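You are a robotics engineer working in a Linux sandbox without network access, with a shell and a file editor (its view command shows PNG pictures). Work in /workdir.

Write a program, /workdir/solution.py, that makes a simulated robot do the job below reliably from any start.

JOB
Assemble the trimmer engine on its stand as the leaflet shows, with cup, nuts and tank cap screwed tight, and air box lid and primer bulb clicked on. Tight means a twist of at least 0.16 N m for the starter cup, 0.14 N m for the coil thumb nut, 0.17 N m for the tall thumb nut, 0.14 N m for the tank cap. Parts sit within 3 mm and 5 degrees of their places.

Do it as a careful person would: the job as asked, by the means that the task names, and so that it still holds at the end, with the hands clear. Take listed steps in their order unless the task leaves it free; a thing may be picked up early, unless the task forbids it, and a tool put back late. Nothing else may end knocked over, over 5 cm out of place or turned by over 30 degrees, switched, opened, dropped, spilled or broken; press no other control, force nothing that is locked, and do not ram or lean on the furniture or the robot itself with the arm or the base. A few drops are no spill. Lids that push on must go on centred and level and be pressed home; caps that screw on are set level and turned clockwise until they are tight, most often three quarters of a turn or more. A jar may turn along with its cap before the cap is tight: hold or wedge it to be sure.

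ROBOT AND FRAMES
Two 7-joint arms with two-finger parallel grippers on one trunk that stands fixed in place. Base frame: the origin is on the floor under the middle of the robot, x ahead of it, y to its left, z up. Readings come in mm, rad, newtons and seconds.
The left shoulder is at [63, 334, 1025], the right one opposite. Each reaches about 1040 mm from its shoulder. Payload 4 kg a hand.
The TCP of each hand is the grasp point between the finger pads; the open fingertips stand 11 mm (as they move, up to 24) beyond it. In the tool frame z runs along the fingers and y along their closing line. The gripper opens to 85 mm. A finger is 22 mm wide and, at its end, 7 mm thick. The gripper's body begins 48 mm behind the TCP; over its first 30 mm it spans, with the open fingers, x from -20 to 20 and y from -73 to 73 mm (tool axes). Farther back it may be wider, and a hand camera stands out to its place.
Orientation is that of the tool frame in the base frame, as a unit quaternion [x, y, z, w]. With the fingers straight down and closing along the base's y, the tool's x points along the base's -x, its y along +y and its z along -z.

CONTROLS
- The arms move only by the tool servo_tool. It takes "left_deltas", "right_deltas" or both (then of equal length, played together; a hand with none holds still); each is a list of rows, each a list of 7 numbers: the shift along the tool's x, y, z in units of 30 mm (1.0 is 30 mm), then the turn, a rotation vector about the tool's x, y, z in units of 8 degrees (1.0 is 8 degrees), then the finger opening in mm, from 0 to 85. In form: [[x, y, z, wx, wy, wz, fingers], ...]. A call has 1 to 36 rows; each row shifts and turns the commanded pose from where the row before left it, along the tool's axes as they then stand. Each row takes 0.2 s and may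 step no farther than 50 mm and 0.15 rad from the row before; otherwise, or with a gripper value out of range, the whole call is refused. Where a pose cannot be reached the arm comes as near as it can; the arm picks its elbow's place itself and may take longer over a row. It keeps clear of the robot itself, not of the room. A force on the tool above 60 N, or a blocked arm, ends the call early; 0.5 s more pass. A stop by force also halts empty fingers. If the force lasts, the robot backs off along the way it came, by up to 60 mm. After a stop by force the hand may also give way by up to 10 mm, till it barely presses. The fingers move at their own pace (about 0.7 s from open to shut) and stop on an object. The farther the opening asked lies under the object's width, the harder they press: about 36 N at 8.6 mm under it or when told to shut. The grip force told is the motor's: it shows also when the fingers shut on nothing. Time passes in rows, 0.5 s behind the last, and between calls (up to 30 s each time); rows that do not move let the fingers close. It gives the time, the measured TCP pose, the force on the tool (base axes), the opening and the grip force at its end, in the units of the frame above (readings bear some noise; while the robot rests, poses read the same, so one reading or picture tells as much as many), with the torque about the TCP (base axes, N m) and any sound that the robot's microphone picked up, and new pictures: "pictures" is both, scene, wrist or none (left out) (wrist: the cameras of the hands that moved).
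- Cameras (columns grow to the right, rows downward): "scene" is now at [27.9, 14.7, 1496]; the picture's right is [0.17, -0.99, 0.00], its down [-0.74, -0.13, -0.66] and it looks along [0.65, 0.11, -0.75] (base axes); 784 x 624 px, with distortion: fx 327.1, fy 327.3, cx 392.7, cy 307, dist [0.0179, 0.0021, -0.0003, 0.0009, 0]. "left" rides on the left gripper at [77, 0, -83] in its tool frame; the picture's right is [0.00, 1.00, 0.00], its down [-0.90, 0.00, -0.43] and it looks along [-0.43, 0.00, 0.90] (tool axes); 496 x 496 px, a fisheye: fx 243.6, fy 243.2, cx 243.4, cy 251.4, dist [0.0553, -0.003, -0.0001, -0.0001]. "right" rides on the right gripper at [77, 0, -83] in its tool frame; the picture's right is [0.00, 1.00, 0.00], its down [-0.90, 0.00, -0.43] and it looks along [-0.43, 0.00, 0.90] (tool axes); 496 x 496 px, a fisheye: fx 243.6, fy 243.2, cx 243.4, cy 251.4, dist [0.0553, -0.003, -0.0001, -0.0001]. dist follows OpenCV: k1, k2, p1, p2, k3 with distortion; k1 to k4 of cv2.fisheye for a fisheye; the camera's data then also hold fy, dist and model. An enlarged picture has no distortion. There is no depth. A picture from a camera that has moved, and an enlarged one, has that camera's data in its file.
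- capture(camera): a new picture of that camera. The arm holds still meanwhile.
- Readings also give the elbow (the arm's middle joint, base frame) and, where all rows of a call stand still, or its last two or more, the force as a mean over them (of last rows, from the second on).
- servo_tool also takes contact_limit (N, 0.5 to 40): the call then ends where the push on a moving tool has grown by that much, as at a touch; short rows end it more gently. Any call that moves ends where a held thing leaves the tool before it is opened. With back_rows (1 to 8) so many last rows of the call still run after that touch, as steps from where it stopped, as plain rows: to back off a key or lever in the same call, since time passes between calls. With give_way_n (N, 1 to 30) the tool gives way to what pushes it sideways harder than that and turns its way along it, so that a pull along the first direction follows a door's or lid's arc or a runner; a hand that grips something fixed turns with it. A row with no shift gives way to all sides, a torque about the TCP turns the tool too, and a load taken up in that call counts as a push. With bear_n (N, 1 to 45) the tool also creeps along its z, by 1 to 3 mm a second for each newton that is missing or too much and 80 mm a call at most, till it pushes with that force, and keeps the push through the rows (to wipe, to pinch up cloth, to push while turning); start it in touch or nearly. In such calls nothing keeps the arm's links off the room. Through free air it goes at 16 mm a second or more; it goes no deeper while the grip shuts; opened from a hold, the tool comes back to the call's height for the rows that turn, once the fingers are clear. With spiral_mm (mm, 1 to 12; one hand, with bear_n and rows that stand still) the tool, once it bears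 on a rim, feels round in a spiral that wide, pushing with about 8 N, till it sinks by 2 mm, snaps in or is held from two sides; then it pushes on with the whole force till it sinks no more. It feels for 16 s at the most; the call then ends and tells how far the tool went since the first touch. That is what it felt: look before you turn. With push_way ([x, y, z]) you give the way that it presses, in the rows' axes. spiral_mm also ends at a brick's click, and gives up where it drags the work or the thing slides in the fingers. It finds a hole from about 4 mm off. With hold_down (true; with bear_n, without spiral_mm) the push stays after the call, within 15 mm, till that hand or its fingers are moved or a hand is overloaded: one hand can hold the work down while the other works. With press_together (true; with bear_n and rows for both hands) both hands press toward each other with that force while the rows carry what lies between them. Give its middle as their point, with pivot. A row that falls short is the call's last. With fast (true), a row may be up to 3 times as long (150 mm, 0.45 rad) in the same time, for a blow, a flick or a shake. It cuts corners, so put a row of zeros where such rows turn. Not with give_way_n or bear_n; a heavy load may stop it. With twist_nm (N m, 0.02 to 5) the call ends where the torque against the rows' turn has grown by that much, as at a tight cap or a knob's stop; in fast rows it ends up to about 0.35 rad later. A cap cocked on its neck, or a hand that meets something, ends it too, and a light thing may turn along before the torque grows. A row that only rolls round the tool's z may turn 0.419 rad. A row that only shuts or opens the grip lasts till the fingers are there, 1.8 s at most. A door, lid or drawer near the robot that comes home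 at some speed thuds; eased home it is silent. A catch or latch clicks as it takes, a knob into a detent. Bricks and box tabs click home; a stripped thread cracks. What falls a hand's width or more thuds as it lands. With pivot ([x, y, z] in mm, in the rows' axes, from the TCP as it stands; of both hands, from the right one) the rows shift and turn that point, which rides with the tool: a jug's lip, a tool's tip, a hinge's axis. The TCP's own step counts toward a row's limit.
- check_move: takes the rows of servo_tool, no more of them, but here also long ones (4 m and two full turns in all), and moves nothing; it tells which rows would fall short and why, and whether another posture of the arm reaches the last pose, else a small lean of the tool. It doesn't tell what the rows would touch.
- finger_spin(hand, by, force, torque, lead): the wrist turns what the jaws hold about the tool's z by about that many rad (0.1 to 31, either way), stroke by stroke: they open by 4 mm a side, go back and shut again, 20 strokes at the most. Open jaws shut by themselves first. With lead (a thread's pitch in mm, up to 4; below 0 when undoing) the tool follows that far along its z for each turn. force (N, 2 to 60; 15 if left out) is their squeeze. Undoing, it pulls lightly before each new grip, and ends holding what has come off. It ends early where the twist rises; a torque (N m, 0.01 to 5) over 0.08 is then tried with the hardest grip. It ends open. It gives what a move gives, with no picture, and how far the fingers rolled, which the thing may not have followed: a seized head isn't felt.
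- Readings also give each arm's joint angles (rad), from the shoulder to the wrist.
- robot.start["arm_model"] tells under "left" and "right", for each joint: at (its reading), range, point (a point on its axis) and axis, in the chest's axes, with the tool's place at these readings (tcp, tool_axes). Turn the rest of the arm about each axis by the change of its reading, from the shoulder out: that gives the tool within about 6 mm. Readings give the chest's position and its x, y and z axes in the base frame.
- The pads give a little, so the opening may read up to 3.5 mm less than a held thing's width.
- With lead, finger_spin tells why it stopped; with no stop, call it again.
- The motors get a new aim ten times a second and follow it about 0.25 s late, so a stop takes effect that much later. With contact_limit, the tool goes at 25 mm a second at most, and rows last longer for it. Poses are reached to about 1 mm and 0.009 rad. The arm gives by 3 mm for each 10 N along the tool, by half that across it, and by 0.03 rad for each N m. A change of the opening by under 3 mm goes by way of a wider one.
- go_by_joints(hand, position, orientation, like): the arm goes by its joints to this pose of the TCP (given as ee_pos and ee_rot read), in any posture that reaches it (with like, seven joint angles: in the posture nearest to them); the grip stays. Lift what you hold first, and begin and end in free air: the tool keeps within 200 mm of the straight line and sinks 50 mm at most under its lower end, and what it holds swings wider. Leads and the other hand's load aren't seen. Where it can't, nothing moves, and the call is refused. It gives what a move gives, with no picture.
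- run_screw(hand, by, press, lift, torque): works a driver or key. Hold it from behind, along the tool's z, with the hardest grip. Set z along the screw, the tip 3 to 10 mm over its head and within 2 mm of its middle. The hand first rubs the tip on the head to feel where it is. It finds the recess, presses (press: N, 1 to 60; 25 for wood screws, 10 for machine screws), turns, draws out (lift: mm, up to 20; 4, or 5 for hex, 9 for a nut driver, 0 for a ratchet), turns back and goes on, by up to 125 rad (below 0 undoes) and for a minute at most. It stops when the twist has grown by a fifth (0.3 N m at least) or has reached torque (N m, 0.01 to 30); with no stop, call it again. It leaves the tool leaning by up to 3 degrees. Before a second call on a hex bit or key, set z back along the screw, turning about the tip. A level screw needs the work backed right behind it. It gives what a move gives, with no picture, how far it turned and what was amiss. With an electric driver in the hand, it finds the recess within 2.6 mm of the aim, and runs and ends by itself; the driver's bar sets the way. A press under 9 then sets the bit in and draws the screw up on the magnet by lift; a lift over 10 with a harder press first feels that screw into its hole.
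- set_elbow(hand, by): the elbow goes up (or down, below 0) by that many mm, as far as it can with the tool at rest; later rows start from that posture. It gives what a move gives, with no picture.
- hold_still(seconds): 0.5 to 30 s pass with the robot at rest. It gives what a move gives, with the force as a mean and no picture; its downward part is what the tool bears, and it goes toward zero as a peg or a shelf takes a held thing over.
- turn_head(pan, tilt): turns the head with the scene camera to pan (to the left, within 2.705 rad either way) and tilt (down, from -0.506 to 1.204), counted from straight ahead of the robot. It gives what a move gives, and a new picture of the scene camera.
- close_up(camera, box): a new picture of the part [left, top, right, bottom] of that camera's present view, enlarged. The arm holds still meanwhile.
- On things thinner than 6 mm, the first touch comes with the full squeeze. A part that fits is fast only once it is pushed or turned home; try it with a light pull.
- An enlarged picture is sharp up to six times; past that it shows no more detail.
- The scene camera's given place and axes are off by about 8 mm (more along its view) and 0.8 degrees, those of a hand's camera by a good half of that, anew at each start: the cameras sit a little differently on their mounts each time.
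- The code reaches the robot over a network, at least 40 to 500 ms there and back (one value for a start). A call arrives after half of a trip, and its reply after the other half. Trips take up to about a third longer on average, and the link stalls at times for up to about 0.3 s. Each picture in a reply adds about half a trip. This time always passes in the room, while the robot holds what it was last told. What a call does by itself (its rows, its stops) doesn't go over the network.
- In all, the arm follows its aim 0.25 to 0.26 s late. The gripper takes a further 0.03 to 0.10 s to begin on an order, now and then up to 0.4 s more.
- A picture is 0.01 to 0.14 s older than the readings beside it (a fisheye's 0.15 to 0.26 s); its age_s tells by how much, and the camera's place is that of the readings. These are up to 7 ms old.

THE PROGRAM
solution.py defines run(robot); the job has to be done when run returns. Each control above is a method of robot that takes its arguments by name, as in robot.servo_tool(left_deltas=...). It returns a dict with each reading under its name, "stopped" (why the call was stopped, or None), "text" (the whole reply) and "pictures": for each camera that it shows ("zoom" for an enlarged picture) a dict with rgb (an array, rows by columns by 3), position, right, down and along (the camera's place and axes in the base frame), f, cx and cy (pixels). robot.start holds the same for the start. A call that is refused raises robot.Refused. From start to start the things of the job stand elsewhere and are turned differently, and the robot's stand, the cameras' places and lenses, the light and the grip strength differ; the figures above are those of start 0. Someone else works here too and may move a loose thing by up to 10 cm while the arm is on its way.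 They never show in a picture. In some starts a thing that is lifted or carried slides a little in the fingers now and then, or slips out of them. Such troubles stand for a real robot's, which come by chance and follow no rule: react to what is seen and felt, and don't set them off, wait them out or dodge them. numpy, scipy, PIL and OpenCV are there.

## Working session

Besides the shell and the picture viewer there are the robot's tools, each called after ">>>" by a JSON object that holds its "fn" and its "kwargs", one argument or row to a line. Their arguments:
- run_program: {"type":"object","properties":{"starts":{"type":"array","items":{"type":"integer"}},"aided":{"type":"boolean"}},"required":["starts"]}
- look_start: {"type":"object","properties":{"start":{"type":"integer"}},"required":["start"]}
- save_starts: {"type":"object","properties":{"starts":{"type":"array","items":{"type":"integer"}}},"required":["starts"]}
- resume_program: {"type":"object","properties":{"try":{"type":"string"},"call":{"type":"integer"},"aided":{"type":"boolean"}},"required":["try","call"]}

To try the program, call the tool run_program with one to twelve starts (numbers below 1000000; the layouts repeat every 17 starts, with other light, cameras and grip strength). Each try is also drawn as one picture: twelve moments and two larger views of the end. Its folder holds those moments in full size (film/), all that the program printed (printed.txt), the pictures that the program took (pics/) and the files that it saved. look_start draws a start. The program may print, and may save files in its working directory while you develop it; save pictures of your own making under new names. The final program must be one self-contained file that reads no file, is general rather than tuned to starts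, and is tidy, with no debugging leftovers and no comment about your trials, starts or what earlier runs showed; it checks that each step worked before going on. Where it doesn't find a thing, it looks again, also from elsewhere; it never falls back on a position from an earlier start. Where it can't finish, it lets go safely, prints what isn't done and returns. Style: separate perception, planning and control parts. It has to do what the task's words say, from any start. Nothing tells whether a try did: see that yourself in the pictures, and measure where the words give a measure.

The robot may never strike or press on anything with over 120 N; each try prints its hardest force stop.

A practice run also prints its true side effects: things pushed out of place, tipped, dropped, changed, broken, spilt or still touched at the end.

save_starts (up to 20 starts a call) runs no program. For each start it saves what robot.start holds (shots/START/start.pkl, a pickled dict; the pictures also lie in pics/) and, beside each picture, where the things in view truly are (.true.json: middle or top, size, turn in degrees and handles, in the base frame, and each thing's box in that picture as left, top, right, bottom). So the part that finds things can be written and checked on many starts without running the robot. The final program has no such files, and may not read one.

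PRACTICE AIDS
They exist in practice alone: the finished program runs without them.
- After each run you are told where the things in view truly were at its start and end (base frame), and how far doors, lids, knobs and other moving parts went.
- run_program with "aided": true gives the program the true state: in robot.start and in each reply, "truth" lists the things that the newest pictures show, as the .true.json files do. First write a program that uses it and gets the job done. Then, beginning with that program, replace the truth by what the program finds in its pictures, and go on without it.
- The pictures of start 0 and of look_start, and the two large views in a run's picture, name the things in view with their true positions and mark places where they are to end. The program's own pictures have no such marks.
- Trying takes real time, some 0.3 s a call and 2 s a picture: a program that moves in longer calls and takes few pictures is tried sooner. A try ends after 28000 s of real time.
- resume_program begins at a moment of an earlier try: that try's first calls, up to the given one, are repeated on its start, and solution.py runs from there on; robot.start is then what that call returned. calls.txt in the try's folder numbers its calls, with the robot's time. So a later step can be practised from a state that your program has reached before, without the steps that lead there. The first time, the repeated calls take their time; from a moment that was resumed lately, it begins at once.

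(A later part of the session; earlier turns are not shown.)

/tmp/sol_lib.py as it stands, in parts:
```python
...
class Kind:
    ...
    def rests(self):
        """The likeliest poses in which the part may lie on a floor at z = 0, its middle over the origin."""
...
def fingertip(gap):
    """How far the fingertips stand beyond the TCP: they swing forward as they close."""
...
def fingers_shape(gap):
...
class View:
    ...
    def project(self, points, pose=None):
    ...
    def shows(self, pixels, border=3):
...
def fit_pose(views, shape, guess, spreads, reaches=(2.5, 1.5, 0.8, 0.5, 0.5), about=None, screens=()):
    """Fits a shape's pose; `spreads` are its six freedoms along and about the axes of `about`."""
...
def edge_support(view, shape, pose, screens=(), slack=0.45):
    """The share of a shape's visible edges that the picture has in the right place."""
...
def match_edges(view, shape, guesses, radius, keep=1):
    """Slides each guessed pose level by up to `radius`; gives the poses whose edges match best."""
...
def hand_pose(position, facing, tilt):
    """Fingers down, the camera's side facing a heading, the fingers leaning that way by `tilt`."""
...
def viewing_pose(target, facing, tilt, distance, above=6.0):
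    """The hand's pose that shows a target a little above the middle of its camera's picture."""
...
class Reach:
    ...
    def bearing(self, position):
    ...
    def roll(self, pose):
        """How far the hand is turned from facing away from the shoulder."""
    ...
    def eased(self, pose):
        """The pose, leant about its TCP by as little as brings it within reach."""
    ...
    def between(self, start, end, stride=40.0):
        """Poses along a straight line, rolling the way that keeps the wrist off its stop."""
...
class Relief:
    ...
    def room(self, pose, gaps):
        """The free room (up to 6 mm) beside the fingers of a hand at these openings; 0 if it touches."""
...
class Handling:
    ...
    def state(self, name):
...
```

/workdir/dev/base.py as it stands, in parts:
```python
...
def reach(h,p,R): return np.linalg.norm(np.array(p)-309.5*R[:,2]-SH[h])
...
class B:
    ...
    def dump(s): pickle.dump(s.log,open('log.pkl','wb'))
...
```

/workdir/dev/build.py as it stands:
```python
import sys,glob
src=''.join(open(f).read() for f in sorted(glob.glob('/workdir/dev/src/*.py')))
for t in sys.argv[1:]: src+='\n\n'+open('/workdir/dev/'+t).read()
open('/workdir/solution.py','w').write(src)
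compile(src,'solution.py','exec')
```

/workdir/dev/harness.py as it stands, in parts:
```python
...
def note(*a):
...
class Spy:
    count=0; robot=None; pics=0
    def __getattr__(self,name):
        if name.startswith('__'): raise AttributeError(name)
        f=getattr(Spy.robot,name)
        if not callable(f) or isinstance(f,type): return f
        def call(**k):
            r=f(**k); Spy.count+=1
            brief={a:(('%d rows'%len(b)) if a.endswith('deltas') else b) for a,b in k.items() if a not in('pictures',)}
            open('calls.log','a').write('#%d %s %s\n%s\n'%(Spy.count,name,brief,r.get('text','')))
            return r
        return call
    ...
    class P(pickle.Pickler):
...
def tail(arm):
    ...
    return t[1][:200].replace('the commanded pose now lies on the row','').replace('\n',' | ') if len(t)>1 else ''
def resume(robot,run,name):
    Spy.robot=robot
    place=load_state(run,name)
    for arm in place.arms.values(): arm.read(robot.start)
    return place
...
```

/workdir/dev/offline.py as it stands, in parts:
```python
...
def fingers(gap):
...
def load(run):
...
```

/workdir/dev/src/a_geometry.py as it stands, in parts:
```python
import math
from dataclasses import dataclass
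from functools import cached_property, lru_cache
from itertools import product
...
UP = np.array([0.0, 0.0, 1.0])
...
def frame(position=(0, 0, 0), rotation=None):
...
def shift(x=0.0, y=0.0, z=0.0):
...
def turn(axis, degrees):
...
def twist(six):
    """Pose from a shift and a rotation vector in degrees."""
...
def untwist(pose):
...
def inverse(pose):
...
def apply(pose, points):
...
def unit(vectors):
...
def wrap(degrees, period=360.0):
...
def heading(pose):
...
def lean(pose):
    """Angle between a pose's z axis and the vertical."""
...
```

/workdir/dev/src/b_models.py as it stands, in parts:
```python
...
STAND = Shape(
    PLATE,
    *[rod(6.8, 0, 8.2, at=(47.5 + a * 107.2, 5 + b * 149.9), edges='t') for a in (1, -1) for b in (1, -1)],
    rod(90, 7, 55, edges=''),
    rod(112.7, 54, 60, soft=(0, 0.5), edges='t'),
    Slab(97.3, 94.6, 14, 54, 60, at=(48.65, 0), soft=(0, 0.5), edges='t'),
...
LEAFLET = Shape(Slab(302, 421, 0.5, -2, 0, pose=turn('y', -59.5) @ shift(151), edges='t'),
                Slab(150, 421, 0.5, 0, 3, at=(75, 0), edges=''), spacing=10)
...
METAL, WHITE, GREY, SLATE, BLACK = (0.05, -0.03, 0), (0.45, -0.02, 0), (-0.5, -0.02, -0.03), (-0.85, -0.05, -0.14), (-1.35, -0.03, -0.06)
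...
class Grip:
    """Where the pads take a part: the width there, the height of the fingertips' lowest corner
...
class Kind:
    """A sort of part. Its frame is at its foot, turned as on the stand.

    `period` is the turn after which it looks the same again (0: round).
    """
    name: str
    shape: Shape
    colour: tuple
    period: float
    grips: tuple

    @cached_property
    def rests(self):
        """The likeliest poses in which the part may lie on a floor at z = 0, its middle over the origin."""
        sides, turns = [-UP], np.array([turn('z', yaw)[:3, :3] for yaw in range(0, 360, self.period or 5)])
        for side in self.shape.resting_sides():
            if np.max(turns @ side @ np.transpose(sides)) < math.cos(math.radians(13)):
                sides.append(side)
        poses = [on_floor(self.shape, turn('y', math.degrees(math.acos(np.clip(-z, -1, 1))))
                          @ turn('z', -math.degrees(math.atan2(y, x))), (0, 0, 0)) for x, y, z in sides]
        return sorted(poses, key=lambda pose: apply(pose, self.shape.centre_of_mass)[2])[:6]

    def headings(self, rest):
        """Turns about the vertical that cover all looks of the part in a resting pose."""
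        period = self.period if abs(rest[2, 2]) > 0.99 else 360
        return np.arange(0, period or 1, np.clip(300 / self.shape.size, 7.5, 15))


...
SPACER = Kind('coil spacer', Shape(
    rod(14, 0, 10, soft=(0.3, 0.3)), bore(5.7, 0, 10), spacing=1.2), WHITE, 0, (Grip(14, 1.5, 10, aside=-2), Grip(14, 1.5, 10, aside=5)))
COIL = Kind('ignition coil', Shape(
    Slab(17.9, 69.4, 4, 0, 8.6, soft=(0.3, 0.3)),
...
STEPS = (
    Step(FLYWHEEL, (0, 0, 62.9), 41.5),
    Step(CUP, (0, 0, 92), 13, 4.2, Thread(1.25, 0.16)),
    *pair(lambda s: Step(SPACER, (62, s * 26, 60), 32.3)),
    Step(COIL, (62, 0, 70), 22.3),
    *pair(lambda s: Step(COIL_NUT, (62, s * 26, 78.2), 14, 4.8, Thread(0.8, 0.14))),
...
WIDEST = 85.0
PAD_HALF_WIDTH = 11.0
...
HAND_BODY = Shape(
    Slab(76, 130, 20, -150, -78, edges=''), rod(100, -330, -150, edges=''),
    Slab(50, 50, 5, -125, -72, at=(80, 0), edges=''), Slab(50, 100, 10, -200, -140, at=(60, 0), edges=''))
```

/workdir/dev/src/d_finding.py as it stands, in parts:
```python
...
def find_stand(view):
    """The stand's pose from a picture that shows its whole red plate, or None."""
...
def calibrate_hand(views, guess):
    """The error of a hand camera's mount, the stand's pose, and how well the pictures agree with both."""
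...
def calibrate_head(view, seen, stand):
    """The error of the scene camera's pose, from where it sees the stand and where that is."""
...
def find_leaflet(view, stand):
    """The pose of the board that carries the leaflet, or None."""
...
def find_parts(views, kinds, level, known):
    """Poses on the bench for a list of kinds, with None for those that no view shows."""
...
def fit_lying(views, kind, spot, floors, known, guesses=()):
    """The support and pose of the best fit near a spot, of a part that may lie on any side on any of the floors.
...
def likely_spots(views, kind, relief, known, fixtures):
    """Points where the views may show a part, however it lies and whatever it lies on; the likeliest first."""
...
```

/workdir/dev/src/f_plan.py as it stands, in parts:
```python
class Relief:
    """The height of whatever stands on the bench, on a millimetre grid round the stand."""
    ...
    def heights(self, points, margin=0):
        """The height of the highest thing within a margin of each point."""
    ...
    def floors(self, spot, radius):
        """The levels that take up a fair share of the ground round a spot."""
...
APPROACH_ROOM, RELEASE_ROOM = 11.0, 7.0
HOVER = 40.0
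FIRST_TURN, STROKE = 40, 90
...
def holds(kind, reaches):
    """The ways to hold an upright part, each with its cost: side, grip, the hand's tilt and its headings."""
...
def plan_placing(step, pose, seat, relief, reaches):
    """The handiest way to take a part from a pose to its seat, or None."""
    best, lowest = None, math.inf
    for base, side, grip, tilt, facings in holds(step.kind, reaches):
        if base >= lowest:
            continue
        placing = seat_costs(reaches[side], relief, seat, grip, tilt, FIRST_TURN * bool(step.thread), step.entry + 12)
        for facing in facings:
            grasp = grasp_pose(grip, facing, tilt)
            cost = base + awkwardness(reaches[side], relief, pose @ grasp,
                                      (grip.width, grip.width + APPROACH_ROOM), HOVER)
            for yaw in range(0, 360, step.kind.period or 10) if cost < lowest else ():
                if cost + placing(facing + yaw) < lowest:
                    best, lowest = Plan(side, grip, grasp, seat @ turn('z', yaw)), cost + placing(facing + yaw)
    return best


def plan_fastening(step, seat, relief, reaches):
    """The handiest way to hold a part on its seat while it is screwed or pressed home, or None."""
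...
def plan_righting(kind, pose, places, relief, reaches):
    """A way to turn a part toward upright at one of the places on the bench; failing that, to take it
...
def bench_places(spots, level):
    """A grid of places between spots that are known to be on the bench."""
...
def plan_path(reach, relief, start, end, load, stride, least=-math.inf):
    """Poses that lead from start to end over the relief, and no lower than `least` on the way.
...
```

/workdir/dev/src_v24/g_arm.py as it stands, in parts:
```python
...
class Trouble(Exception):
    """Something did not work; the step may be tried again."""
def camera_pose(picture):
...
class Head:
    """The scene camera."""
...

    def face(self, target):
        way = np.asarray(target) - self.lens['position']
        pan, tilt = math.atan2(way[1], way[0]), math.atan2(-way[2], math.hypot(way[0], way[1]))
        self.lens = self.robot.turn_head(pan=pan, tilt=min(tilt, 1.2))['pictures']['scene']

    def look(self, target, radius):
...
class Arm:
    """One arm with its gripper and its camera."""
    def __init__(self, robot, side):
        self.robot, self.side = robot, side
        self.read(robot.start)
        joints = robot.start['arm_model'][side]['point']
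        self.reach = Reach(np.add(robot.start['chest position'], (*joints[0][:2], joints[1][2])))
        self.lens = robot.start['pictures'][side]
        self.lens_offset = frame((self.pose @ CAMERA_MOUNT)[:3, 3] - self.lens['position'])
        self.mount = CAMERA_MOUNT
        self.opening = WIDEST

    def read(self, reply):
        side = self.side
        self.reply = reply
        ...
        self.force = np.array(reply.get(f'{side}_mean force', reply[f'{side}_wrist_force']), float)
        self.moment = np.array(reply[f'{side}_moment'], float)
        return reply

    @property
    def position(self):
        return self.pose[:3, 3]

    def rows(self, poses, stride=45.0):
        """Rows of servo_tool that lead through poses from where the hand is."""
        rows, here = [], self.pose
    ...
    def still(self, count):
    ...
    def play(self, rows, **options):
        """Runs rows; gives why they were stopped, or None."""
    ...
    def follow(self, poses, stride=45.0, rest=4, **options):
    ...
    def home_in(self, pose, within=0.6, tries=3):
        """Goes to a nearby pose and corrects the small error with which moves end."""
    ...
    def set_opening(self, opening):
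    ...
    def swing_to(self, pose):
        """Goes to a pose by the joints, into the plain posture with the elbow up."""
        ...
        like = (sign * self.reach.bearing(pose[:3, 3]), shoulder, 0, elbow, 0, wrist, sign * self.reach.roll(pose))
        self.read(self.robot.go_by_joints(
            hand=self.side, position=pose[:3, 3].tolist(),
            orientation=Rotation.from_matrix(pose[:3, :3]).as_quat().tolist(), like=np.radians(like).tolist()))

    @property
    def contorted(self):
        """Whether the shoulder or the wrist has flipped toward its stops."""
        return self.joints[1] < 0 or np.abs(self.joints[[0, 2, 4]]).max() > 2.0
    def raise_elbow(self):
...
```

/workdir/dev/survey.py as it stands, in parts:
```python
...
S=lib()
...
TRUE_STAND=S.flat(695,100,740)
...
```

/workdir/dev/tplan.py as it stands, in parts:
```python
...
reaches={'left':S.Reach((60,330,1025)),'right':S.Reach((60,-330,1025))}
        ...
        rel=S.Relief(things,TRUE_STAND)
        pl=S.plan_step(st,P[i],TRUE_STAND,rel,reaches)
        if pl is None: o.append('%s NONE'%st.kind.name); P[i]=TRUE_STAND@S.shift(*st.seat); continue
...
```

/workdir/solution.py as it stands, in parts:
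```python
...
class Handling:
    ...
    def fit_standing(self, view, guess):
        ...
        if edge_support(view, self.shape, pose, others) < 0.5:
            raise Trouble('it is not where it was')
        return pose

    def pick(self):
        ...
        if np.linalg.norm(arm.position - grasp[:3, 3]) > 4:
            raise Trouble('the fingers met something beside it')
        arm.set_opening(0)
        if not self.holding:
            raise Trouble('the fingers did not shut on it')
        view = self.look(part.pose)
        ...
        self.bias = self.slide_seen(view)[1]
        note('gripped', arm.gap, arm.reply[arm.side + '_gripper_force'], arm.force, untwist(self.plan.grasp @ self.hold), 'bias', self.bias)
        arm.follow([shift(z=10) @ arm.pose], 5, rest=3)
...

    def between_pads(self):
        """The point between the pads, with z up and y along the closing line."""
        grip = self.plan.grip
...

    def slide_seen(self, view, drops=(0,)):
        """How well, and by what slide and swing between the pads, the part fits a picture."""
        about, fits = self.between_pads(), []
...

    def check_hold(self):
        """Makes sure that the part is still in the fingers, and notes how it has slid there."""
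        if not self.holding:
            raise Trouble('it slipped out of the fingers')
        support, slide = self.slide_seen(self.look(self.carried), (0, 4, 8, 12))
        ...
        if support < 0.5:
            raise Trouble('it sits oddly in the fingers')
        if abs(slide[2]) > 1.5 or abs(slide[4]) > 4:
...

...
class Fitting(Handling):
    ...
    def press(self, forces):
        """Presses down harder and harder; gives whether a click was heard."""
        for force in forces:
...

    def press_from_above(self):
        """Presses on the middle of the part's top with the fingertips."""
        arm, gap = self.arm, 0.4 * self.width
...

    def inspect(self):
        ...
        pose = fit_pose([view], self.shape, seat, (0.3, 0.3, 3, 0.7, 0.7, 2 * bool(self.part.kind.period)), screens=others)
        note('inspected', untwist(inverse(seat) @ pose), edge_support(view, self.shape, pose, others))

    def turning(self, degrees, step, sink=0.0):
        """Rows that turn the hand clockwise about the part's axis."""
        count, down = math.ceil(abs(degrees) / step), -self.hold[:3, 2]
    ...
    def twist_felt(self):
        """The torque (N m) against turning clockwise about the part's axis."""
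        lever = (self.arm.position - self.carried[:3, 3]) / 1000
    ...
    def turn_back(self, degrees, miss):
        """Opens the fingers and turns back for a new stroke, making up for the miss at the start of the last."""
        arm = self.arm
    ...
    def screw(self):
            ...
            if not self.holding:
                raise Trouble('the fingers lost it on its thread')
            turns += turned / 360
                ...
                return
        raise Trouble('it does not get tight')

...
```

```bash
cd /workdir/dev
cat > src/i_skills.py <<'E'


# ======================================================================
# Control: the skills
# ======================================================================

class Handling:
    """What one hand does with one part, by a plan."""

    def __init__(self, place, part, plan):
        self.place, self.part, self.plan, self.shape = place, part, plan, part.kind.shape
        self.arm, self.width = place.arms[plan.side], plan.grip.width
        self.hold = inverse(plan.grasp)
        note('####', place.parts.index(part), part.kind.name, type(self).__name__, plan.side, 'tilt', round(180 - lean(part.pose @ plan.grasp)), round(180 - lean(plan.goal @ plan.grasp)), 'grip', part.kind.grips.index(plan.grip), 'from', part.pose[:3, 3].round(), round(lean(part.pose)))

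    @property
    def carried(self):
        """The pose of the part if it is in the fingers."""
        return self.arm.pose @ self.hold

    @property
    def height(self):
        """How far the held part is over its goal."""
        return self.carried[2, 3] - self.plan.goal[2, 3]

    @property
    def holding(self):
        return self.arm.opening == 0 and abs(self.arm.gap - self.width) < 4.5

    def run(self):
        clicks = self.arm.clicks
        try:
            self.work()
        except Trouble:
            self.give_up()
            raise
        finally:
            if self.part.step.clicks and self.arm.clicks > clicks:
                self.part.fast = True

    def work(self):
        raise NotImplementedError

    def give_up(self):
        self.part.forget()
        self.let_go()

    def look(self, pose):
        return self.arm.look(apply(pose, self.shape.middle), 1.1 * self.shape.size + 12)

    def depth(self, pose):
        """How far the fingertips go down past the top of the part at a pose."""
        tips = apply(pose @ self.plan.grasp, fingers_shape(round(self.width)).skin)
        return apply(pose, self.shape.skin)[:, 2].max() - tips[:, 2].min()

    def hover(self, pose, rise):
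        self.place.make_way_for(self.arm)
        self.arm.opening = min(self.width + APPROACH_ROOM, WIDEST)
        self.place.travel(self.arm, shift(z=rise) @ pose @ self.plan.grasp)

    def take_hold(self, pose, clearance=4.0):
        """Brings the fingers down round the part and shuts them."""
        arm, grasp = self.arm, pose @ self.plan.grasp
        away = unit(UP - grasp[2, 1] * grasp[:3, 1])
        arm.follow([frame(away * (self.depth(pose) + clearance)) @ grasp], 15, rest=2)
        arm.follow([grasp], 5, rest=1, contact_limit=8)
        note('down', arm.position - grasp[:3, 3], tail(arm))
        if np.linalg.norm(arm.position - grasp[:3, 3]) > 4:
            raise Trouble('the fingers met something beside it')

    def shut(self):
        self.arm.set_opening(0)
        if not self.holding:
            raise Trouble('the fingers did not shut on it')

    def let_go(self):
        arm = self.arm
        if arm.opening == 0 and arm.gap > 3:
            arm.set_opening(max(self.width, arm.gap) + RELEASE_ROOM)
        arm.follow([arm.reach.eased(shift(z=rise) @ arm.pose) for rise in (20, 45)], 12)

    def inspect(self, height):
        """Looks whether the part is at a height over its seat; if that isn't plain, its pose counts as unknown."""
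        expected, others = shift(z=height) @ self.plan.goal, self.place.things(without=[self.part])
        view = self.look(expected)
        fits = [fit_pose([view], self.shape, shift(z=rise) @ expected, (0.3, 0.3, 2, 0.7, 0.7, 2), screens=others)
                for rise in (0, 3, 6, 10)]
        supports = [edge_support(view, self.shape, pose, others) for pose in fits]
        best = int(np.argmax(supports - 0.02 * np.arange(len(fits))))
        note('inspected', untwist(inverse(expected) @ fits[best]), np.array(supports))
        self.part.pose = expected
        if supports[best] < 0.55 or fits[best][2, 3] > expected[2, 3] + 2.5 or lean(fits[best]) > 3:
            self.part.forget()

    def turn_about_part(self, rows, **options):
        return self.arm.play(rows, pivot=self.hold[:3, 3].tolist(), **options)

    def turning(self, degrees, step, sink=0.0):
        """Rows that turn the hand clockwise about the part's axis."""
        count, down = math.ceil(abs(degrees) / step), -self.hold[:3, 2]
        return [[*(down * sink / count / 30).tolist(), *(down * degrees / count / 8).tolist(), self.arm.opening]] * count

    def stroke(self, degrees, twist_limit):
        """Shuts the fingers and turns with a light push; gives how far it went."""
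        arm, before = self.arm, self.arm.pose
        arm.opening = 0.0
        stopped = self.turn_about_part(arm.still(1) + self.turning(degrees, 8.5, sink=degrees / STROKE), twist_nm=twist_limit)
        state(self, 'stroke')
        if not self.holding:
            raise Trouble('the fingers lost it on its thread')
        return min(wrap(heading(before) - heading(arm.pose)), degrees - 1) if stopped else degrees


class Carrying(Handling):
    """Takes a part up and sets it down elsewhere."""

    def __init__(self, place, part, plan):
        super().__init__(place, part, plan)
        self.origin, self.lifted, self.bias = part.pose, False, np.zeros(6)

    def work(self):
        self.pick()
        self.set_down(self.plan.goal)

    def give_up(self):
        if self.lifted and self.holding:
            with suppress(Trouble):
                self.set_down(self.origin)
                return
            self.arm.follow([shift(z=self.place.level - self.carried[2, 3]) @ self.arm.pose], 4, contact_limit=8)
        if self.lifted:
            self.part.pose = self.carried
        super().give_up()

    def fit_resting(self, view):
        """Corrects the pose of the part where it rests."""
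        guess, others = self.part.pose, self.place.things(without=[self.part])
        guess = (match_edges(view, self.shape, [guess], 5) or [guess])[0]
        pose = fit_pose([view], self.shape, guess, (2, 2, 0, 0, 0, 4), about=frame(apply(guess, self.shape.middle)), screens=others)
        note('seen', (pose - self.part.pose)[:2, 3], edge_support(view, self.shape, pose, others))
        if edge_support(view, self.shape, pose, others) < 0.5:
            raise Trouble('it is not where it was')
        self.part.pose = self.origin = pose

    def pick(self):
        arm, part = self.arm, self.part
        self.hover(part.pose, max(HOVER, self.depth(part.pose) + 14))
        self.fit_resting(self.look(part.pose))
        self.take_hold(part.pose)
        self.shut()
        view = self.look(part.pose)
        self.fit_resting(view)
        self.hold = inverse(arm.pose) @ part.pose
        self.bias = np.clip(self.slide_seen(view)[1], -1.5, 1.5)
        note('gripped', arm.gap, arm.reply[arm.side + '_gripper_force'], untwist(self.plan.grasp @ self.hold), 'bias', self.bias)
        before = arm.position
        arm.follow([shift(z=10) @ arm.pose], 5, rest=3, contact_limit=15)
        if self.holding and arm.force[2] < -8:
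            raise Trouble('it is stuck')
        part.forget()
        self.lifted = True
        self.check_hold()

    def between_pads(self):
        """The point between the pads, with z up and y along the closing line."""
        across = unit(self.arm.pose[:3, 1] * (1, 1, 0))
        return frame(apply(self.arm.pose, (0, 0, fingertip(self.width) - 5)), np.c_[np.cross(across, UP), across, UP])

    def slide_seen(self, view, drops=(0,)):
        """How well, and by what slide and swing between the pads, the part fits a picture."""
        about, fits = self.between_pads(), []
        for drop in drops:
            pose = fit_pose([view], self.shape, shift(z=-drop) @ self.carried, (0.5, 0.3, 2, 0.3, 4, 0.3),
                            about=shift(z=-drop) @ about)
            fits.append((edge_support(view, self.shape, pose), untwist(inverse(about) @ pose @ inverse(self.carried) @ about)))
            if fits[-1][0] > 0.8:
                break
        return max(fits, key=first)

    def check_hold(self):
        """Makes sure that the part is still in the fingers, and notes how it has slid there."""
        if not self.holding:
            raise Trouble('it slipped out of the fingers')
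        support, slide = self.slide_seen(self.look(self.carried), (0, 4, 8, 12))
        slide = slide - self.bias
        note('hold', slide, support, self.arm.gap)
        if support < 0.5:
            raise Trouble('it sits oddly in the fingers')
        if slide[2] < -1.5 or abs(slide[4]) > max(4, 100 / self.shape.size):
            about = self.between_pads()
            self.hold = inverse(self.arm.pose) @ about @ twist(slide) @ inverse(about) @ self.carried
            self.bias = np.zeros(6)
            note('SLID')

    def carry(self, pose):
        self.place.travel(self.arm, pose @ inverse(self.hold), apply(self.hold, self.shape.cloud))

    def set_down(self, pose):
        self.carry(shift(z=14) @ pose)
        self.arm.follow([shift(z=-1) @ pose @ inverse(self.hold)], 4, rest=2, contact_limit=5)
        state(self, 'set down')
        self.part.pose = self.carried
        self.part.forget()
        self.let_go()


class Placing(Carrying):
    """Puts a part on its pin, and starts it on its thread if it has one."""

    def work(self):
        step = self.part.step
        self.pick()
        self.carry(shift(z=step.entry + 12) @ self.plan.goal)
        if not any(self.insert() for _ in range(3)):
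            raise Trouble('it does not go onto its pin')
        down = self.height < step.rest + 2.5
        self.part.pose, self.lifted = self.carried, False
        if step.thread and down:
            self.stroke(FIRST_TURN, step.thread.tight)
        self.let_go()
        self.inspect(step.rest if step.thread else 0.0)

    def insert(self):
        """Lowers the part over its pin, feeling round for the way where it sticks; gives whether it went on."""
        arm, step = self.arm, self.part.step
        self.check_hold()
        arm.home_in(shift(z=step.entry + 3) @ self.plan.goal @ inverse(self.hold))
        state(self, 'aimed')
        arm.follow([shift(z=step.rest - 2.5 - self.height) @ arm.pose], 4, rest=2, contact_limit=8)
        state(self, 'lowered')
        for _ in range(2):
            if self.holding and self.height > step.rest + 2:
                arm.play(arm.still(2), bear_n=10, push_way=arm.down(), spiral_mm=3)
                state(self, 'SPIRAL')
        if not self.holding:
            raise Trouble('it slipped out of the fingers')
        if self.height < max(step.rest + 2.5, step.entry - 5):
            return True
        arm.follow([shift(z=step.entry + 12 - self.height) @ arm.pose], 8)
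        return False


class Pressing(Handling):
    """Presses a part home until it clicks."""

    def work(self):
        seat = self.plan.goal
        self.hover(seat, self.depth(seat) + 12)
        self.take_hold(shift(z=self.part.step.rest) @ seat, 6)
        self.shut()
        clicked = self.press((8, 14, 20))
        self.let_go()
        if not clicked:
            clicked = self.press_from_above()
        if not clicked:
            raise Trouble('it does not click')
        self.inspect(0.0)

    def press(self, forces):
        """Presses down harder and harder; gives whether a click was heard."""
        arm, clicks = self.arm, self.arm.clicks
        for force in forces:
            if arm.clicks == clicks:
                arm.play(arm.still(5), bear_n=force, push_way=arm.down())
                state(self, 'pressed')
        return arm.clicks > clicks

    def press_from_above(self):
        """Presses on the middle of the part's top with the fingertips."""
        arm, gap = self.arm, 0.4 * self.width
        rotation = (self.plan.goal @ self.plan.grasp)[:3, :3]
        top = apply(self.plan.goal, (0, 0, self.shape.height))
        touching = frame(top - rotation @ (-PAD_HALF_WIDTH, 0, fingertip(gap)), rotation)
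        arm.opening = gap
        arm.follow([shift(z=self.part.step.rest + 10) @ touching], 15, rest=2)
        arm.follow([shift(z=-2) @ touching], 4, rest=1, contact_limit=6)
        self.hold = inverse(touching) @ self.plan.goal
        state(self, 'touch')
        clicked = self.press((12, 20, 28, 36))
        self.let_go()
        return clicked


class Screwing(Handling):
    """Turns a part down its thread, stroke by stroke, and tightens it."""

    def work(self):
        step, home = self.part.step, shift(z=1) @ self.plan.goal
        self.hover(home, self.depth(home) + step.rest + 10)
        self.take_hold(home, step.rest + 4)
        needed, turns = (self.part.pose[2, 3] - self.plan.goal[2, 3]) / step.thread.pitch, 0.0
        while not self.part.fast:
            if turns > step.rest / step.thread.pitch + 3:
                raise Trouble('it does not get tight')
            miss = untwist(inverse(home @ self.plan.grasp) @ self.arm.pose)
            turned = self.stroke(STROKE, step.thread.tight)
            self.turn_back(turned, 0.7 * miss)
            turns += turned / 360
            note('   back', turns, untwist(inverse(home) @ self.carried))
            if turned < STROKE or turns > needed + 1:
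                self.part.fast = self.tighten()
        self.let_go()
        self.inspect(0.0)

    def turn_back(self, degrees, miss=np.zeros(6)):
        """Opens the fingers and turns back for a new stroke, making up for the miss at the start of the last."""
        arm = self.arm
        arm.opening = self.width + RELEASE_ROOM
        back = self.turning(-degrees, 8.5, sink=-degrees / STROKE) if degrees > 0.5 else []
        amends = [*(-miss[:3] / 30).tolist(), *(-miss[3:] / 8).tolist(), arm.opening]
        self.turn_about_part(arm.still(1) + back + [amends] + arm.still(1))

    def twist_felt(self):
        """The torque (N m) against turning clockwise about the part's axis."""
        lever = (self.arm.position - self.carried[:3, 3]) / 1000
        return float(self.arm.moment[2] + np.cross(lever, self.arm.force)[2])

    def twist_held(self):
        """The mean of several new readings of that torque, since each bears noise."""
        readings = []
        for _ in range(4):
            self.arm.play(self.arm.still(1))
            readings.append(self.twist_felt())
        note('   held', np.array(readings))
        return float(np.mean(readings))

    def tighten(self):
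        """Turns on in small steps until the twist is well over tight; gives whether it got over tight."""
        tight, felt, best = self.part.step.thread.tight, [], 0.0
        self.shut()
        while best < tight + 0.055 and len(felt) < STROKE / 3 and (len(felt) < 8 or max(felt) > 0.09):
            self.turn_about_part(self.turning(3, 3, sink=3 / STROKE) + self.arm.still(2))
            if not self.holding:
                raise Trouble('the fingers lost it on its thread')
            felt.append(self.twist_felt())
            if felt[-1] > max(best, tight + 0.02):
                best = max(best, self.twist_held())
        note('TWISTS', np.array(felt), 'best', best, self.arm.gap, tail(self.arm))
        if best > tight + 0.02:
            print(f'{self.part.kind.name}: tightened to {best:.2f} N m')
            return True
        self.turn_back(3 * len(felt))
        return False


# ======================================================================
# The job
# ======================================================================

def next_handling(place, part):
    """The skill that takes a part on from where it is; None once its step is done."""
    step, seat, relief = part.step, place.seat(part), place.relief(without=[part])
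    height = height_on_pin(part.kind, part.pose, seat)
    loose = (step.thread or step.clicks) and not part.fast
    if height < 2.8 and not loose:
        return None
    if height < step.rest + 2.8 and loose:
        skill, plan = Screwing if step.thread else Pressing, plan_fastening(step, seat, relief, place.reaches)
    else:
        part.fast = False
        skill, plan = Placing, plan_placing(step, part.pose, seat, relief, place.reaches)
        if plan is None:
            skill, plan = Carrying, plan_righting(part.kind, part.pose, place.places, relief, place.reaches)
    if plan is None:
        raise Trouble('no hand can get at it')
    return skill(place, part, plan)


def complete(place, part):
    """Works on a part until its step is done; gives whether it is."""
    for _ in range(14):
        try:
            if part.pose is None:
                place.find_again(part)
            handling = next_handling(place, part)
            if handling is None:
                part.done = True
                break
            handling.run()
        except Trouble as trouble:
            print(f'{part.kind.name}: {trouble}')
            note('TROUBLE', trouble)
            part.forget()
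    return part.done


def assemble(place):
    place.get_ready()
    for part in place.parts:
        if not complete(place, part):
            break


def run(robot):
    place = Workplace(robot)
    try:
        assemble(place)
    except Trouble as trouble:
        print(trouble)
    for arm in place.arms.values():
        with suppress(Trouble):
            place.park(arm)
    left = [part.kind.name for part in place.parts if not part.done]
    print('Not done: ' + ', '.join(left) if left else 'The engine is assembled.')
E
cat > src/h_work.py <<'E'


# ======================================================================
# Control: getting about the bench and keeping track of the things there
# ======================================================================

@dataclass(eq=False)
class Part:
    """A part of the kit: its step, its pose (None: not known), the point where it was last,
    whether it is screwed tight or clicked on, and whether its step is done."""
    step: Step
    pose: np.ndarray = None
    last_seen: np.ndarray = None
    fast: bool = False
    done: bool = False

    @property
    def kind(self):
        return self.step.kind

    def forget(self):
        if self.pose is not None:
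            self.pose, self.last_seen = None, apply(self.pose, self.kind.shape.middle)


class Workplace:
    """The robot at its bench: what it knows of the things there, and how it gets about."""

    def __init__(self, robot):
        self.head = Head(robot)
        self.arms = {side: Arm(robot, side) for side in ('left', 'right')}
        self.reaches = {side: arm.reach for side, arm in self.arms.items()}
        self.parts = [Part(step) for step in STEPS]
        self.stand = self.leaflet = None
        self.places = []

    @property
    def level(self):
        return self.stand[2, 3]

    def seat(self, part):
        return self.stand @ shift(*part.step.seat)

    def things(self, without=()):
        """Shapes and poses of all that is known to stand on the bench."""
        things = [(STAND, self.stand), (LEAFLET, self.leaflet)]
        things += [(part.kind.shape, part.pose) for part in self.parts if part not in without]
        return [thing for thing in things if thing[1] is not None]

    def relief(self, without=()):
        return Relief(self.things(without), self.stand)

    @staticmethod
    def rest_pose(arm):
        outward = np.sign(arm.reach.shoulder[1])
        return hand_pose(arm.reach.shoulder + (370, outward * 290, -65), outward * 40, 10)

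    def travel(self, arm, pose, load=None):
        """Takes a hand to a pose over whatever is in the way: high when empty, low with a load."""
        points = [HAND_BODY.cloud, fingers_shape(round(arm.gap)).cloud]
        if load is None:
            points.append(fingers_shape(round(arm.opening)).cloud)
            far = np.linalg.norm((pose[:3, 3] - arm.position)[:2]) > 60
            path = plan_path(arm.reach, self.relief(), arm.pose, pose, np.vstack(points), 36, self.level + 110 * far)
        else:
            path = plan_path(arm.reach, self.relief(), arm.pose, pose, np.vstack([*points, load]), 20)
        stopped = arm.follow(path, 48)
        note('travelled', len(path), arm.position - pose[:3, 3], arm.joints, tail(arm))
        if stopped or np.linalg.norm(arm.position - pose[:3, 3]) > 12:
            raise Trouble(f'the {arm.side} arm did not get there ({stopped or "out of reach"})')
        arm.raise_elbow()

    def park(self, arm):
        rest = self.rest_pose(arm)
        if self.stand is not None and np.linalg.norm(arm.position - rest[:3, 3]) > 30:
            self.travel(arm, rest)
        if arm.contorted:
            arm.swing_to(rest)

    def make_way_for(self, arm):
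        for other in self.arms.values():
            if other is not arm:
                self.park(other)

    def get_ready(self):
        """Clears the view, finds the stand, the leaflet and the parts, and calibrates the cameras on the stand."""
        for arm in self.arms.values():
            arm.swing_to(self.rest_pose(arm))
        wide, seen = self.look_for_stand()
        self.stand, self.leaflet = seen, find_leaflet(wide, seen)
        close = self.head.look(apply(seen, STAND.middle), 240)
        stands = [self.calibrate(arm) for arm in self.arms.values()]
        self.stand = stands[0] @ twist(untwist(inverse(stands[0]) @ stands[1]) / 2)
        self.head.correction = calibrate_head(close, seen, self.stand)
        wide.pose = wide.pose @ self.head.correction
        self.leaflet = find_leaflet(wide, self.stand)
        self.survey()
        seen = [part.pose[:3, 3] for part in self.parts if part.pose is not None]
        self.places = bench_places([*seen, *apply(self.stand, STAND.hulls[0])], self.level)
        for part in self.parts:
            if part.pose is None:
                with suppress(Trouble):
                    self.find_again(part)

    def look_for_stand(self):
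        """Turns the head until it sees the stand; gives a wide view centred on that, and the stand's pose."""
        for tilt, pan in product((0.82, 0.6, 1.05), (0.0, 0.4, -0.4, 0.8, -0.8)):
            self.head.turn(pan, tilt)
            stand = find_stand(self.head.look_ahead())
            if stand is not None:
                self.head.face(apply(stand, (0, 0, 40)))
                wide = self.head.look_ahead()
                stand = find_stand(wide)
                if stand is not None:
                    return wide, stand
        raise Trouble('the stand is not to be seen')

    def calibrate(self, arm):
        """Looks at the stand from four sides; corrects the hand's camera and gives the stand's pose."""
        target = apply(self.stand, (30, 0, 50))
        for farther in (0, 30, -15):
            views = []
            for aside, tilt, distance in ((0, 24, 270), (-55, 44, 255), (0, 30, 215), (55, 44, 255)):
                pose = viewing_pose(target, arm.reach.bearing(target) + aside, tilt, distance + farther)
                arm.follow([arm.reach.eased(between) for between in arm.reach.between(arm.pose, pose)], rest=4)
                arm.raise_elbow()
                arm.play(arm.still(2))
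                views.append(arm.look(target, 175))
            error, stand, support = calibrate_hand(views, self.stand)
            note('calibrated', arm.side, untwist(error), stand[:3, 3], heading(stand), support)
            if support > 0.5:
                arm.mount = arm.mount @ error
                self.park(arm)
                return stand
        raise Trouble(f'the {arm.side} camera does not make out the stand')

    def overview(self):
        """Views of the whole bench by the scene camera."""
        self.make_way_for(None)
        return [self.head.look(apply(self.stand, (-10, y, 10)), 235) for y in (-320, 0, 320)]

    def survey(self, without=()):
        """Checks that the loose parts are where they were, and looks on the bench for those that are not."""
        views, loose = self.overview(), [part for part in self.parts if not part.done and part not in without]
        for part in loose:
            if part.pose is not None and not still_there(views, part.kind, part.pose, self.things(without=[part])):
                note('survey: gone', part.kind.name)
                part.forget()
        missing = [part for part in loose if part.pose is None]
        for part, pose in zip(missing, find_parts(views, [part.kind for part in missing], self.level, self.things())):
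            note('survey', part.kind.name, None) if pose is None else None
            part.pose = pose

    def look_round(self, spot, radius, distance):
        """Views of a ball round a spot from three sides, by the nearer hand."""
        arm = min(self.arms.values(), key=lambda arm: np.linalg.norm(arm.reach.shoulder - spot))
        self.make_way_for(arm)
        arm.opening = WIDEST
        hand, views = np.vstack([HAND_BODY.cloud, fingers_shape(WIDEST).cloud]), []
        for aside, tilt in ((0, 20), (-50, 50), (50, 50)):
            pose = arm.reach.eased(viewing_pose(spot, arm.reach.bearing(spot) + aside, tilt, distance))
            pose = arm.reach.eased(shift(z=max(0.0, self.relief().rise(apply(pose, hand), 12) + 25)) @ pose)
            self.travel(arm, pose)
            views.append(arm.look(spot, radius))
        return views

    def spots_to_try(self, part):
        """Points where a part may be: first where it was last, then what ever wider looks turn up."""
        def spots_in(views):
            return likely_spots(views, part.kind, self.relief(), self.things(), (STAND, LEAFLET))[:3]

        if part.last_seen is not None:
            under = np.array([*part.last_seen[:2], self.relief().heights(part.last_seen[None])[0] + 8])
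            on_pin = np.linalg.norm((part.last_seen - self.seat(part)[:3, 3])[:2]) < 20
            yield apply(self.seat(part), part.kind.shape.middle) if on_pin else under
            yield from spots_in(self.look_round(under, 150, 280))
        yield from spots_in(self.overview())
        for y, x in product((0, -260, 260, -480, 480), (-90, 110)):
            yield from spots_in(self.look_round(apply(self.stand, (x, y, 20)), 180, 300))

    def find_again(self, part):
        """Looks for a part that has been moved, has fallen or sits in doubt, and takes its pose."""
        kind, seat = part.kind, self.seat(part)
        for spot in self.spots_to_try(part):
            views, known = self.look_round(spot, 1.3 * kind.shape.size + 22, 190 + kind.shape.size), self.things()
            on_pin = [shift(z=z) @ seat for z in np.arange(0, part.step.entry, 4)]
            support, pose = fit_lying(views, kind, spot, self.relief().floors(spot, kind.shape.size), known,
                                      on_pin if np.linalg.norm((spot - seat[:3, 3])[:2]) < 30 else ())
            note('tried', spot, support, *(() if pose is None else (apply(pose, kind.shape.middle), round(lean(pose)))))
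            dump('fit', views=views, spot=spot, kind=kind.name, known=known, pose=pose)
            twins = [other.pose for other in self.parts if other.kind is kind and other.pose is not None]
            if support > 0.58 and not any(np.linalg.norm((pose - twin)[:3, 3]) < kind.shape.size for twin in twins):
                part.pose = pose
                return
        raise Trouble('it is not to be seen')
E
python3 - <<'E'
def sub(f,a,b,n=1):
    s=open(f).read(); assert s.count(a)>=1,(f,a); open(f,'w').write(s.replace(a,b) if n==0 else s.replace(a,b,n))
sub('src/a_geometry.py',"import math\n","import math\nfrom contextlib import suppress\n")
sub('src/g_arm.py','''    def face(self, target):
        way = np.asarray(target) - self.lens['position']
        pan, tilt = math.atan2(way[1], way[0]), math.atan2(-way[2], math.hypot(way[0], way[1]))
        self.lens = self.robot.turn_head(pan=pan, tilt=min(tilt, 1.2))['pictures']['scene']
''','''    def turn(self, pan, tilt):
        self.lens = self.robot.turn_head(pan=pan, tilt=min(tilt, 1.2))['pictures']['scene']

    def face(self, target):
        way = np.asarray(target) - self.lens['position']
        self.turn(math.atan2(way[1], way[0]), math.atan2(-way[2], math.hypot(way[0], way[1])))

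    def look_ahead(self):
        return self.look(apply(camera_pose(self.lens), (0, 0, 1000)), 530)
''')
sub('src/g_arm.py','''        self.robot, self.side = robot, side
        self.read(robot.start)''','''        self.robot, self.side, self.clicks = robot, side, 0
        self.read(robot.start)''')
sub('src/g_arm.py','''        self.moment = np.array(reply[f'{side}_moment'], float)
        return reply
''','''        self.moment = np.array(reply[f'{side}_moment'], float)
        self.clicks += any(word in reply.get('text', '').partition('heard:')[2] for word in ('snap', 'click'))
''')
sub('src/g_arm.py','''    @property
    def heard_click(self):
        return any(word in self.reply['text'].partition('heard:')[2] for word in ('snap', 'click'))

''','')
sub('src/g_arm.py','''        self.read(self.robot.go_by_joints(
            hand=self.side, position=pose[:3, 3].tolist(),
            orientation=Rotation.from_matrix(pose[:3, :3]).as_quat().tolist(), like=np.radians(like).tolist()))
''','''        try:
            self.read(self.robot.go_by_joints(
                hand=self.side, position=pose[:3, 3].tolist(),
                orientation=Rotation.from_matrix(pose[:3, :3]).as_quat().tolist(), like=np.radians(like).tolist()))
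        except self.robot.Refused:
            self.follow([self.reach.eased(between) for between in self.reach.between(self.pose, pose)])
''')
sub('src/f_plan.py','''    best, lowest = None, math.inf
    for base, side, grip, tilt, facings in holds(step.kind, reaches):
        if base >= lowest:
            continue
        placing''','''    best, lowest = None, math.inf
    for base, side, grip, tilt, facings in holds(step.kind, reaches):
        if base >= lowest or lean(pose) > 30:
            continue
        placing''')
open('src/d_finding.py','a').write('''

def still_there(views, kind, pose, others):
    """Whether any of the views shows a part within a few mm of a pose."""
    middle = apply(pose, kind.shape.middle)
    fits = ((view, fit_pose([view], kind.shape, pose, (2, 2, 0, 0, 0, 2), (2.5, 1.5, 1), frame(middle), others))
            for view in views if view.shows(view.project(middle)))
    return any(edge_support(view, kind.shape, fit, others) > 0.5 for view, fit in fits)


def height_on_pin(kind, pose, seat):
    """How far over its seat a part is, if it is centred, level and rightly turned there; else infinity."""
    offset = inverse(seat) @ pose
    turned = abs(wrap(heading(offset), kind.period)) if kind.period else 0.0
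    return offset[2, 3] if math.hypot(*offset[:2, 3]) < 2.8 and lean(offset) < 5 and turned < 5 else math.inf
''')
E
grep -n "text" ../runs/024_start0/calls.log | head -2; grep -B22 -A3 "heard" ../runs/024_start0/calls.log | head -40; python3 -c "
import pickle;d=pickle.load(open('/workdir/shots/0/start.pkl','rb'));print(d.keys())"
```

```text
left_ee_pos: [430.6, 616.4, 958.9]
left_ee_rot: [0.936, 0.342, 0.081, -0.03]
left_wrist_force: [0.2, 0.3, -0.2]
left_mean force: [0.12, -0.09, -0.08]
left_moment: [0.03, -0.01, 0.04]
left_finger_gap: 85.2
left_gripper_force: 0.1
left_joint angles: [-0.737, 0.353, -0.11, 1.742, 0.063, 0.878, -0.101]
left_elbow: [164.7, 431.0, 1416.4]
right_ee_pos: [687.3, -18.0, 813.4]
right_ee_rot: [0.963, 0.258, 0.072, -0.017]
right_wrist_force: [-6.1, -4.0, 13.2]
right_mean force: [-5.12, -3.9, 11.93]
right_moment: [-0.05, 0.09, -0.01]
right_finger_gap: 21.0
right_gripper_force: 36.2
right_joint angles: [0.419, 1.049, -0.105, 0.908, 0.101, 1.042, 0.014]
right_elbow: [394.1, -187.2, 1233.1]
right joints allow a turn about the tool's z of: [3.491, -3.316]
chest position: [-0.4, -0.3, 1024.7]
chest axes: [[1.0, 0.0, 0.0004], [0.0, 1.0, 0.0001], [-0.0004, -0.0001, 1.0]]
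head pan, tilt: [0.054, 0.819]
heard: snap
#54 servo_tool {'right_deltas': '3 rows'}
time_s: 143.6
left_ee_pos: [431.0, 616.5, 958.6]
--
left_ee_pos: [431.0, 616.7, 979.0]
left_ee_rot: [0.936, 0.342, 0.081, -0.03]
left_wrist_force: [-0.2, 0.9, 0.4]
left_mean force: [-0.04, -0.09, -0.01]
left_moment: [-0.02, 0.0, -0.01]
left_finger_gap: 85.2
left_gripper_force: 0.1
left_joint angles: [-0.737, 0.33, -0.108, 1.702, 0.058, 0.941, -0.096]
left_elbow: [156.5, 424.6, 1424.7]
right_ee_pos: [765.5, -15.3, 834.6]
right_ee_rot: [0.989, -0.005, 0.145, -0.003]
right_wrist_force: [-6.0, -2.8, 19.5]
right_mean force: [-5.78, -2.26, 17.06]
dict_keys(['stopped', 'text', 'time_s', 'left_ee_pos', 'left_ee_rot', 'left_wrist_force', 'left_moment', 'left_finger_gap', 'left_gripper_force', 'left_joint angles', 'left_elbow', 'right_ee_pos', 'right_ee_rot', 'right_wrist_force', 'right_moment', 'right_finger_gap', 'right_gripper_force', 'right_joint angles', 'right_elbow', 'chest position', 'chest axes', 'head pan, tilt', 'pictures', 'arm_model'])
```

```bash
cd /workdir/dev
python3 - <<'E'
def sub(f,a,b,n=1):
    s=open(f).read(); assert s.count(a)>=1,(f,a); open(f,'w').write(s.replace(a,b) if n==0 else s.replace(a,b,n))
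sub('src/b_models.py','''    `period` is the turn after which it looks the same again (0: round).
''','''    `period` is the turn after which it looks the same again (0: round); a `reversible` part is the same upside down.
''')
sub('src/b_models.py',"    grips: tuple\n","    grips: tuple\n    reversible: bool = False\n")
sub('src/b_models.py',"sides, turns = [-UP], np","sides, turns = [-UP], np")
sub('src/b_models.py',"            if np.max(turns @ side @ np.transpose(sides)) < math.cos(math.radians(13)):","            new = np.max(turns @ side @ np.transpose(sides)) < math.cos(math.radians(13))\n            if new and not (self.reversible and side[2] > 0.9):")
sub('src/b_models.py',"WHITE, 0, (Grip(14, 1.5, 10, aside=-2), Grip(14, 1.5, 10, aside=5)))","\n    WHITE, 0, (Grip(14, 1.5, 10, aside=-2), Grip(14, 1.5, 10, aside=5)), reversible=True)")
sub('src/b_models.py',"spacing=1.2), \n","spacing=1.2),\n")
sub('src/i_skills.py','''        arm.follow([arm.reach.eased(shift(z=rise) @ arm.pose) for rise in (20, 45)], 12)
''','''        above = [arm.reach.eased(shift(z=rise) @ arm.pose) for rise in (20, 45)]
        if arm.follow(above, 12):
            arm.follow(above[1:], 12)
''')
sub('src/i_skills.py',"        before = arm.position\n        arm.follow([shift(z=10)","        arm.follow([shift(z=10)")
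sub('harness.py',"            r=f(**k); Spy.count+=1\n","            r=f(**k); Spy.count+=1\n            if r.get('truth'): Spy.truth=r['truth']\n")
sub('harness.py',"count=0; robot=None; pics=0","count=0; robot=None; pics=0; truth=None")
sub('harness.py',"def resume(","""def state(h,name):
    note(name,'at',untwist(inverse(h.plan.goal)@h.carried),'F',h.arm.force,'M',h.arm.moment,h.arm.gap,tail(h.arm))
_names={id(v):k for k,v in list(globals().items()) if isinstance(v,Shape)}
_names.update({id(s.kind.shape):s.kind.name for s in STEPS})
def _pack(v):
    return dict(rgb=v.rgb,f=v.focal,cx=v.centre[0],cy=v.centre[1],pose=v.pose,screens=[(round(2*(sh.slabs[0].pose[1,3]-3.5)),p) for sh,p in v.screens])
def _truth():
    t=Spy.truth
    return t.get('things',t) if isinstance(t,dict) else t
def dump(tag,views,known,**k):
    t=_truth()
    if t and 'kind' in k:
        key=k['kind'].split()[-1]
        note('   truth',[(np.round(x['centre']).astype(int).tolist(),x.get('tilt')) for x in t if x['name'].split()[-1]==key and (key!='nut' or x['name']==k['kind'])])
    pickle.dump(dict(views=[_pack(v) for v in views],known=[(_names[id(s)],p) for s,p in known],truth=t,**k),open('%s%04d.pkl'%(tag,Spy.count),'wb'))
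_likely=likely_spots
def likely_spots(views,kind,relief,known,fixtures):
    t0=_time.time(); r=_likely(views,kind,relief,known,fixtures)
    note('spots',np.round(r),'%.0fs'%(_time.time()-t0)); dump('wide',views,known,kind=kind.name); return r
_complete=complete
def complete(place,part):
    try:
        if _complete(place,part): return True
        note('GAVE UP',part.kind.name)
    except Exception:
        note('CRASH',traceback.format_exc())
        for arm in place.arms.values():
            arm.set_opening(arm.gap+10); arm.follow([shift(z=50)@arm.pose])
    part.done=True
    return True
def resume(""")
E
python3 build.py harness.py; sed -i 's/S.plan_step(st,P\[i\],TRUE_STAND,rel,reaches)/S.plan_placing(st,P[i],TRUE_STAND@S.shift(*st.seat),rel,reaches)/; s/pl\.seat/pl.goal/g' tplan.py
python3 - <<'E'
s=open('tplan.py').read()
s=s.replace("        P[i]=pl.goal\n","""        P[i]=pl.goal
        if (st.thread or st.clicks) and s==0:
            f=S.plan_fastening(st,TRUE_STAND@S.shift(*st.seat),rel,reaches); b=f.goal@f.grasp; r=reaches[f.side]
            o.append('   FAST %s%d t%d r%d m%d'%(f.side[0],st.kind.grips.index(f.grip),round(180-S.lean(b)),r.roll(b),rel.room(b,(w,w+7))))
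""")
open('tplan.py','w').write(s)
E
python3 tplan.py 0; python3 tplan.py > /tmp/plans.txt; grep -c NONE /tmp/plans.txt; tr '|' '\n' < /tmp/plans.txt | grep -E 'moun|coil|nut' | awk '{print $1,$2,$3}' | sort | uniq -c | tr '\n' ';'
```

```text
2620 1229
0 10s flyw l0 t8 r-1/0 m6/6 | cup l0 t8 r0/19 m6/6 |    FAST l0 t8 r50 m6 | spac l0 t8 r0/6 m6/4 | spac l0 t20 r33/10 m6/4 | coil l1 t12 r55/18 m6/4 | nut l0 t8 r3/16 m6/6 |    FAST l0 t12 r46 m6 | nut l0 t12 r0/20 m6/6 |    FAST l0 t12 r40 m6 | bulb r0 t8 r3/13 m6/6 |    FAST r0 t8 r13 m6 | filt r0 t16 r-27/-24 m6/6 | lid r0 t16 r1/-24 m6/6 |    FAST r0 t16 r-24 m6 | moun l1 t8 r-1/-1 m6/6 | moun l1 t8 r-1/0 m6/6 | tank l1 t8 r-1/29 m6/6 | cap l0 t8 r2/19 m6/4 |    FAST l0 t8 r49 m4 | cove l0 t8 r-16/9 m6/6 | star r0 t20 r13/-14 m6/6 | nut r1 t28 r-1/22 m6/6 |    FAST l1 t8 r44 m6 | nut r0 t16 r-1/50 m6/6 |    FAST l1 t8 r44 m6
0
     17 coil l1 t12;     34 moun l1 t8;     16 nut l0 t12;      1 nut l0 t16;     17 nut l0 t8;     15 nut r0 t16;      1 nut r0 t24;      2 nut r0 t36;     15 nut r1 t24;      1 nut r1 t28;
```

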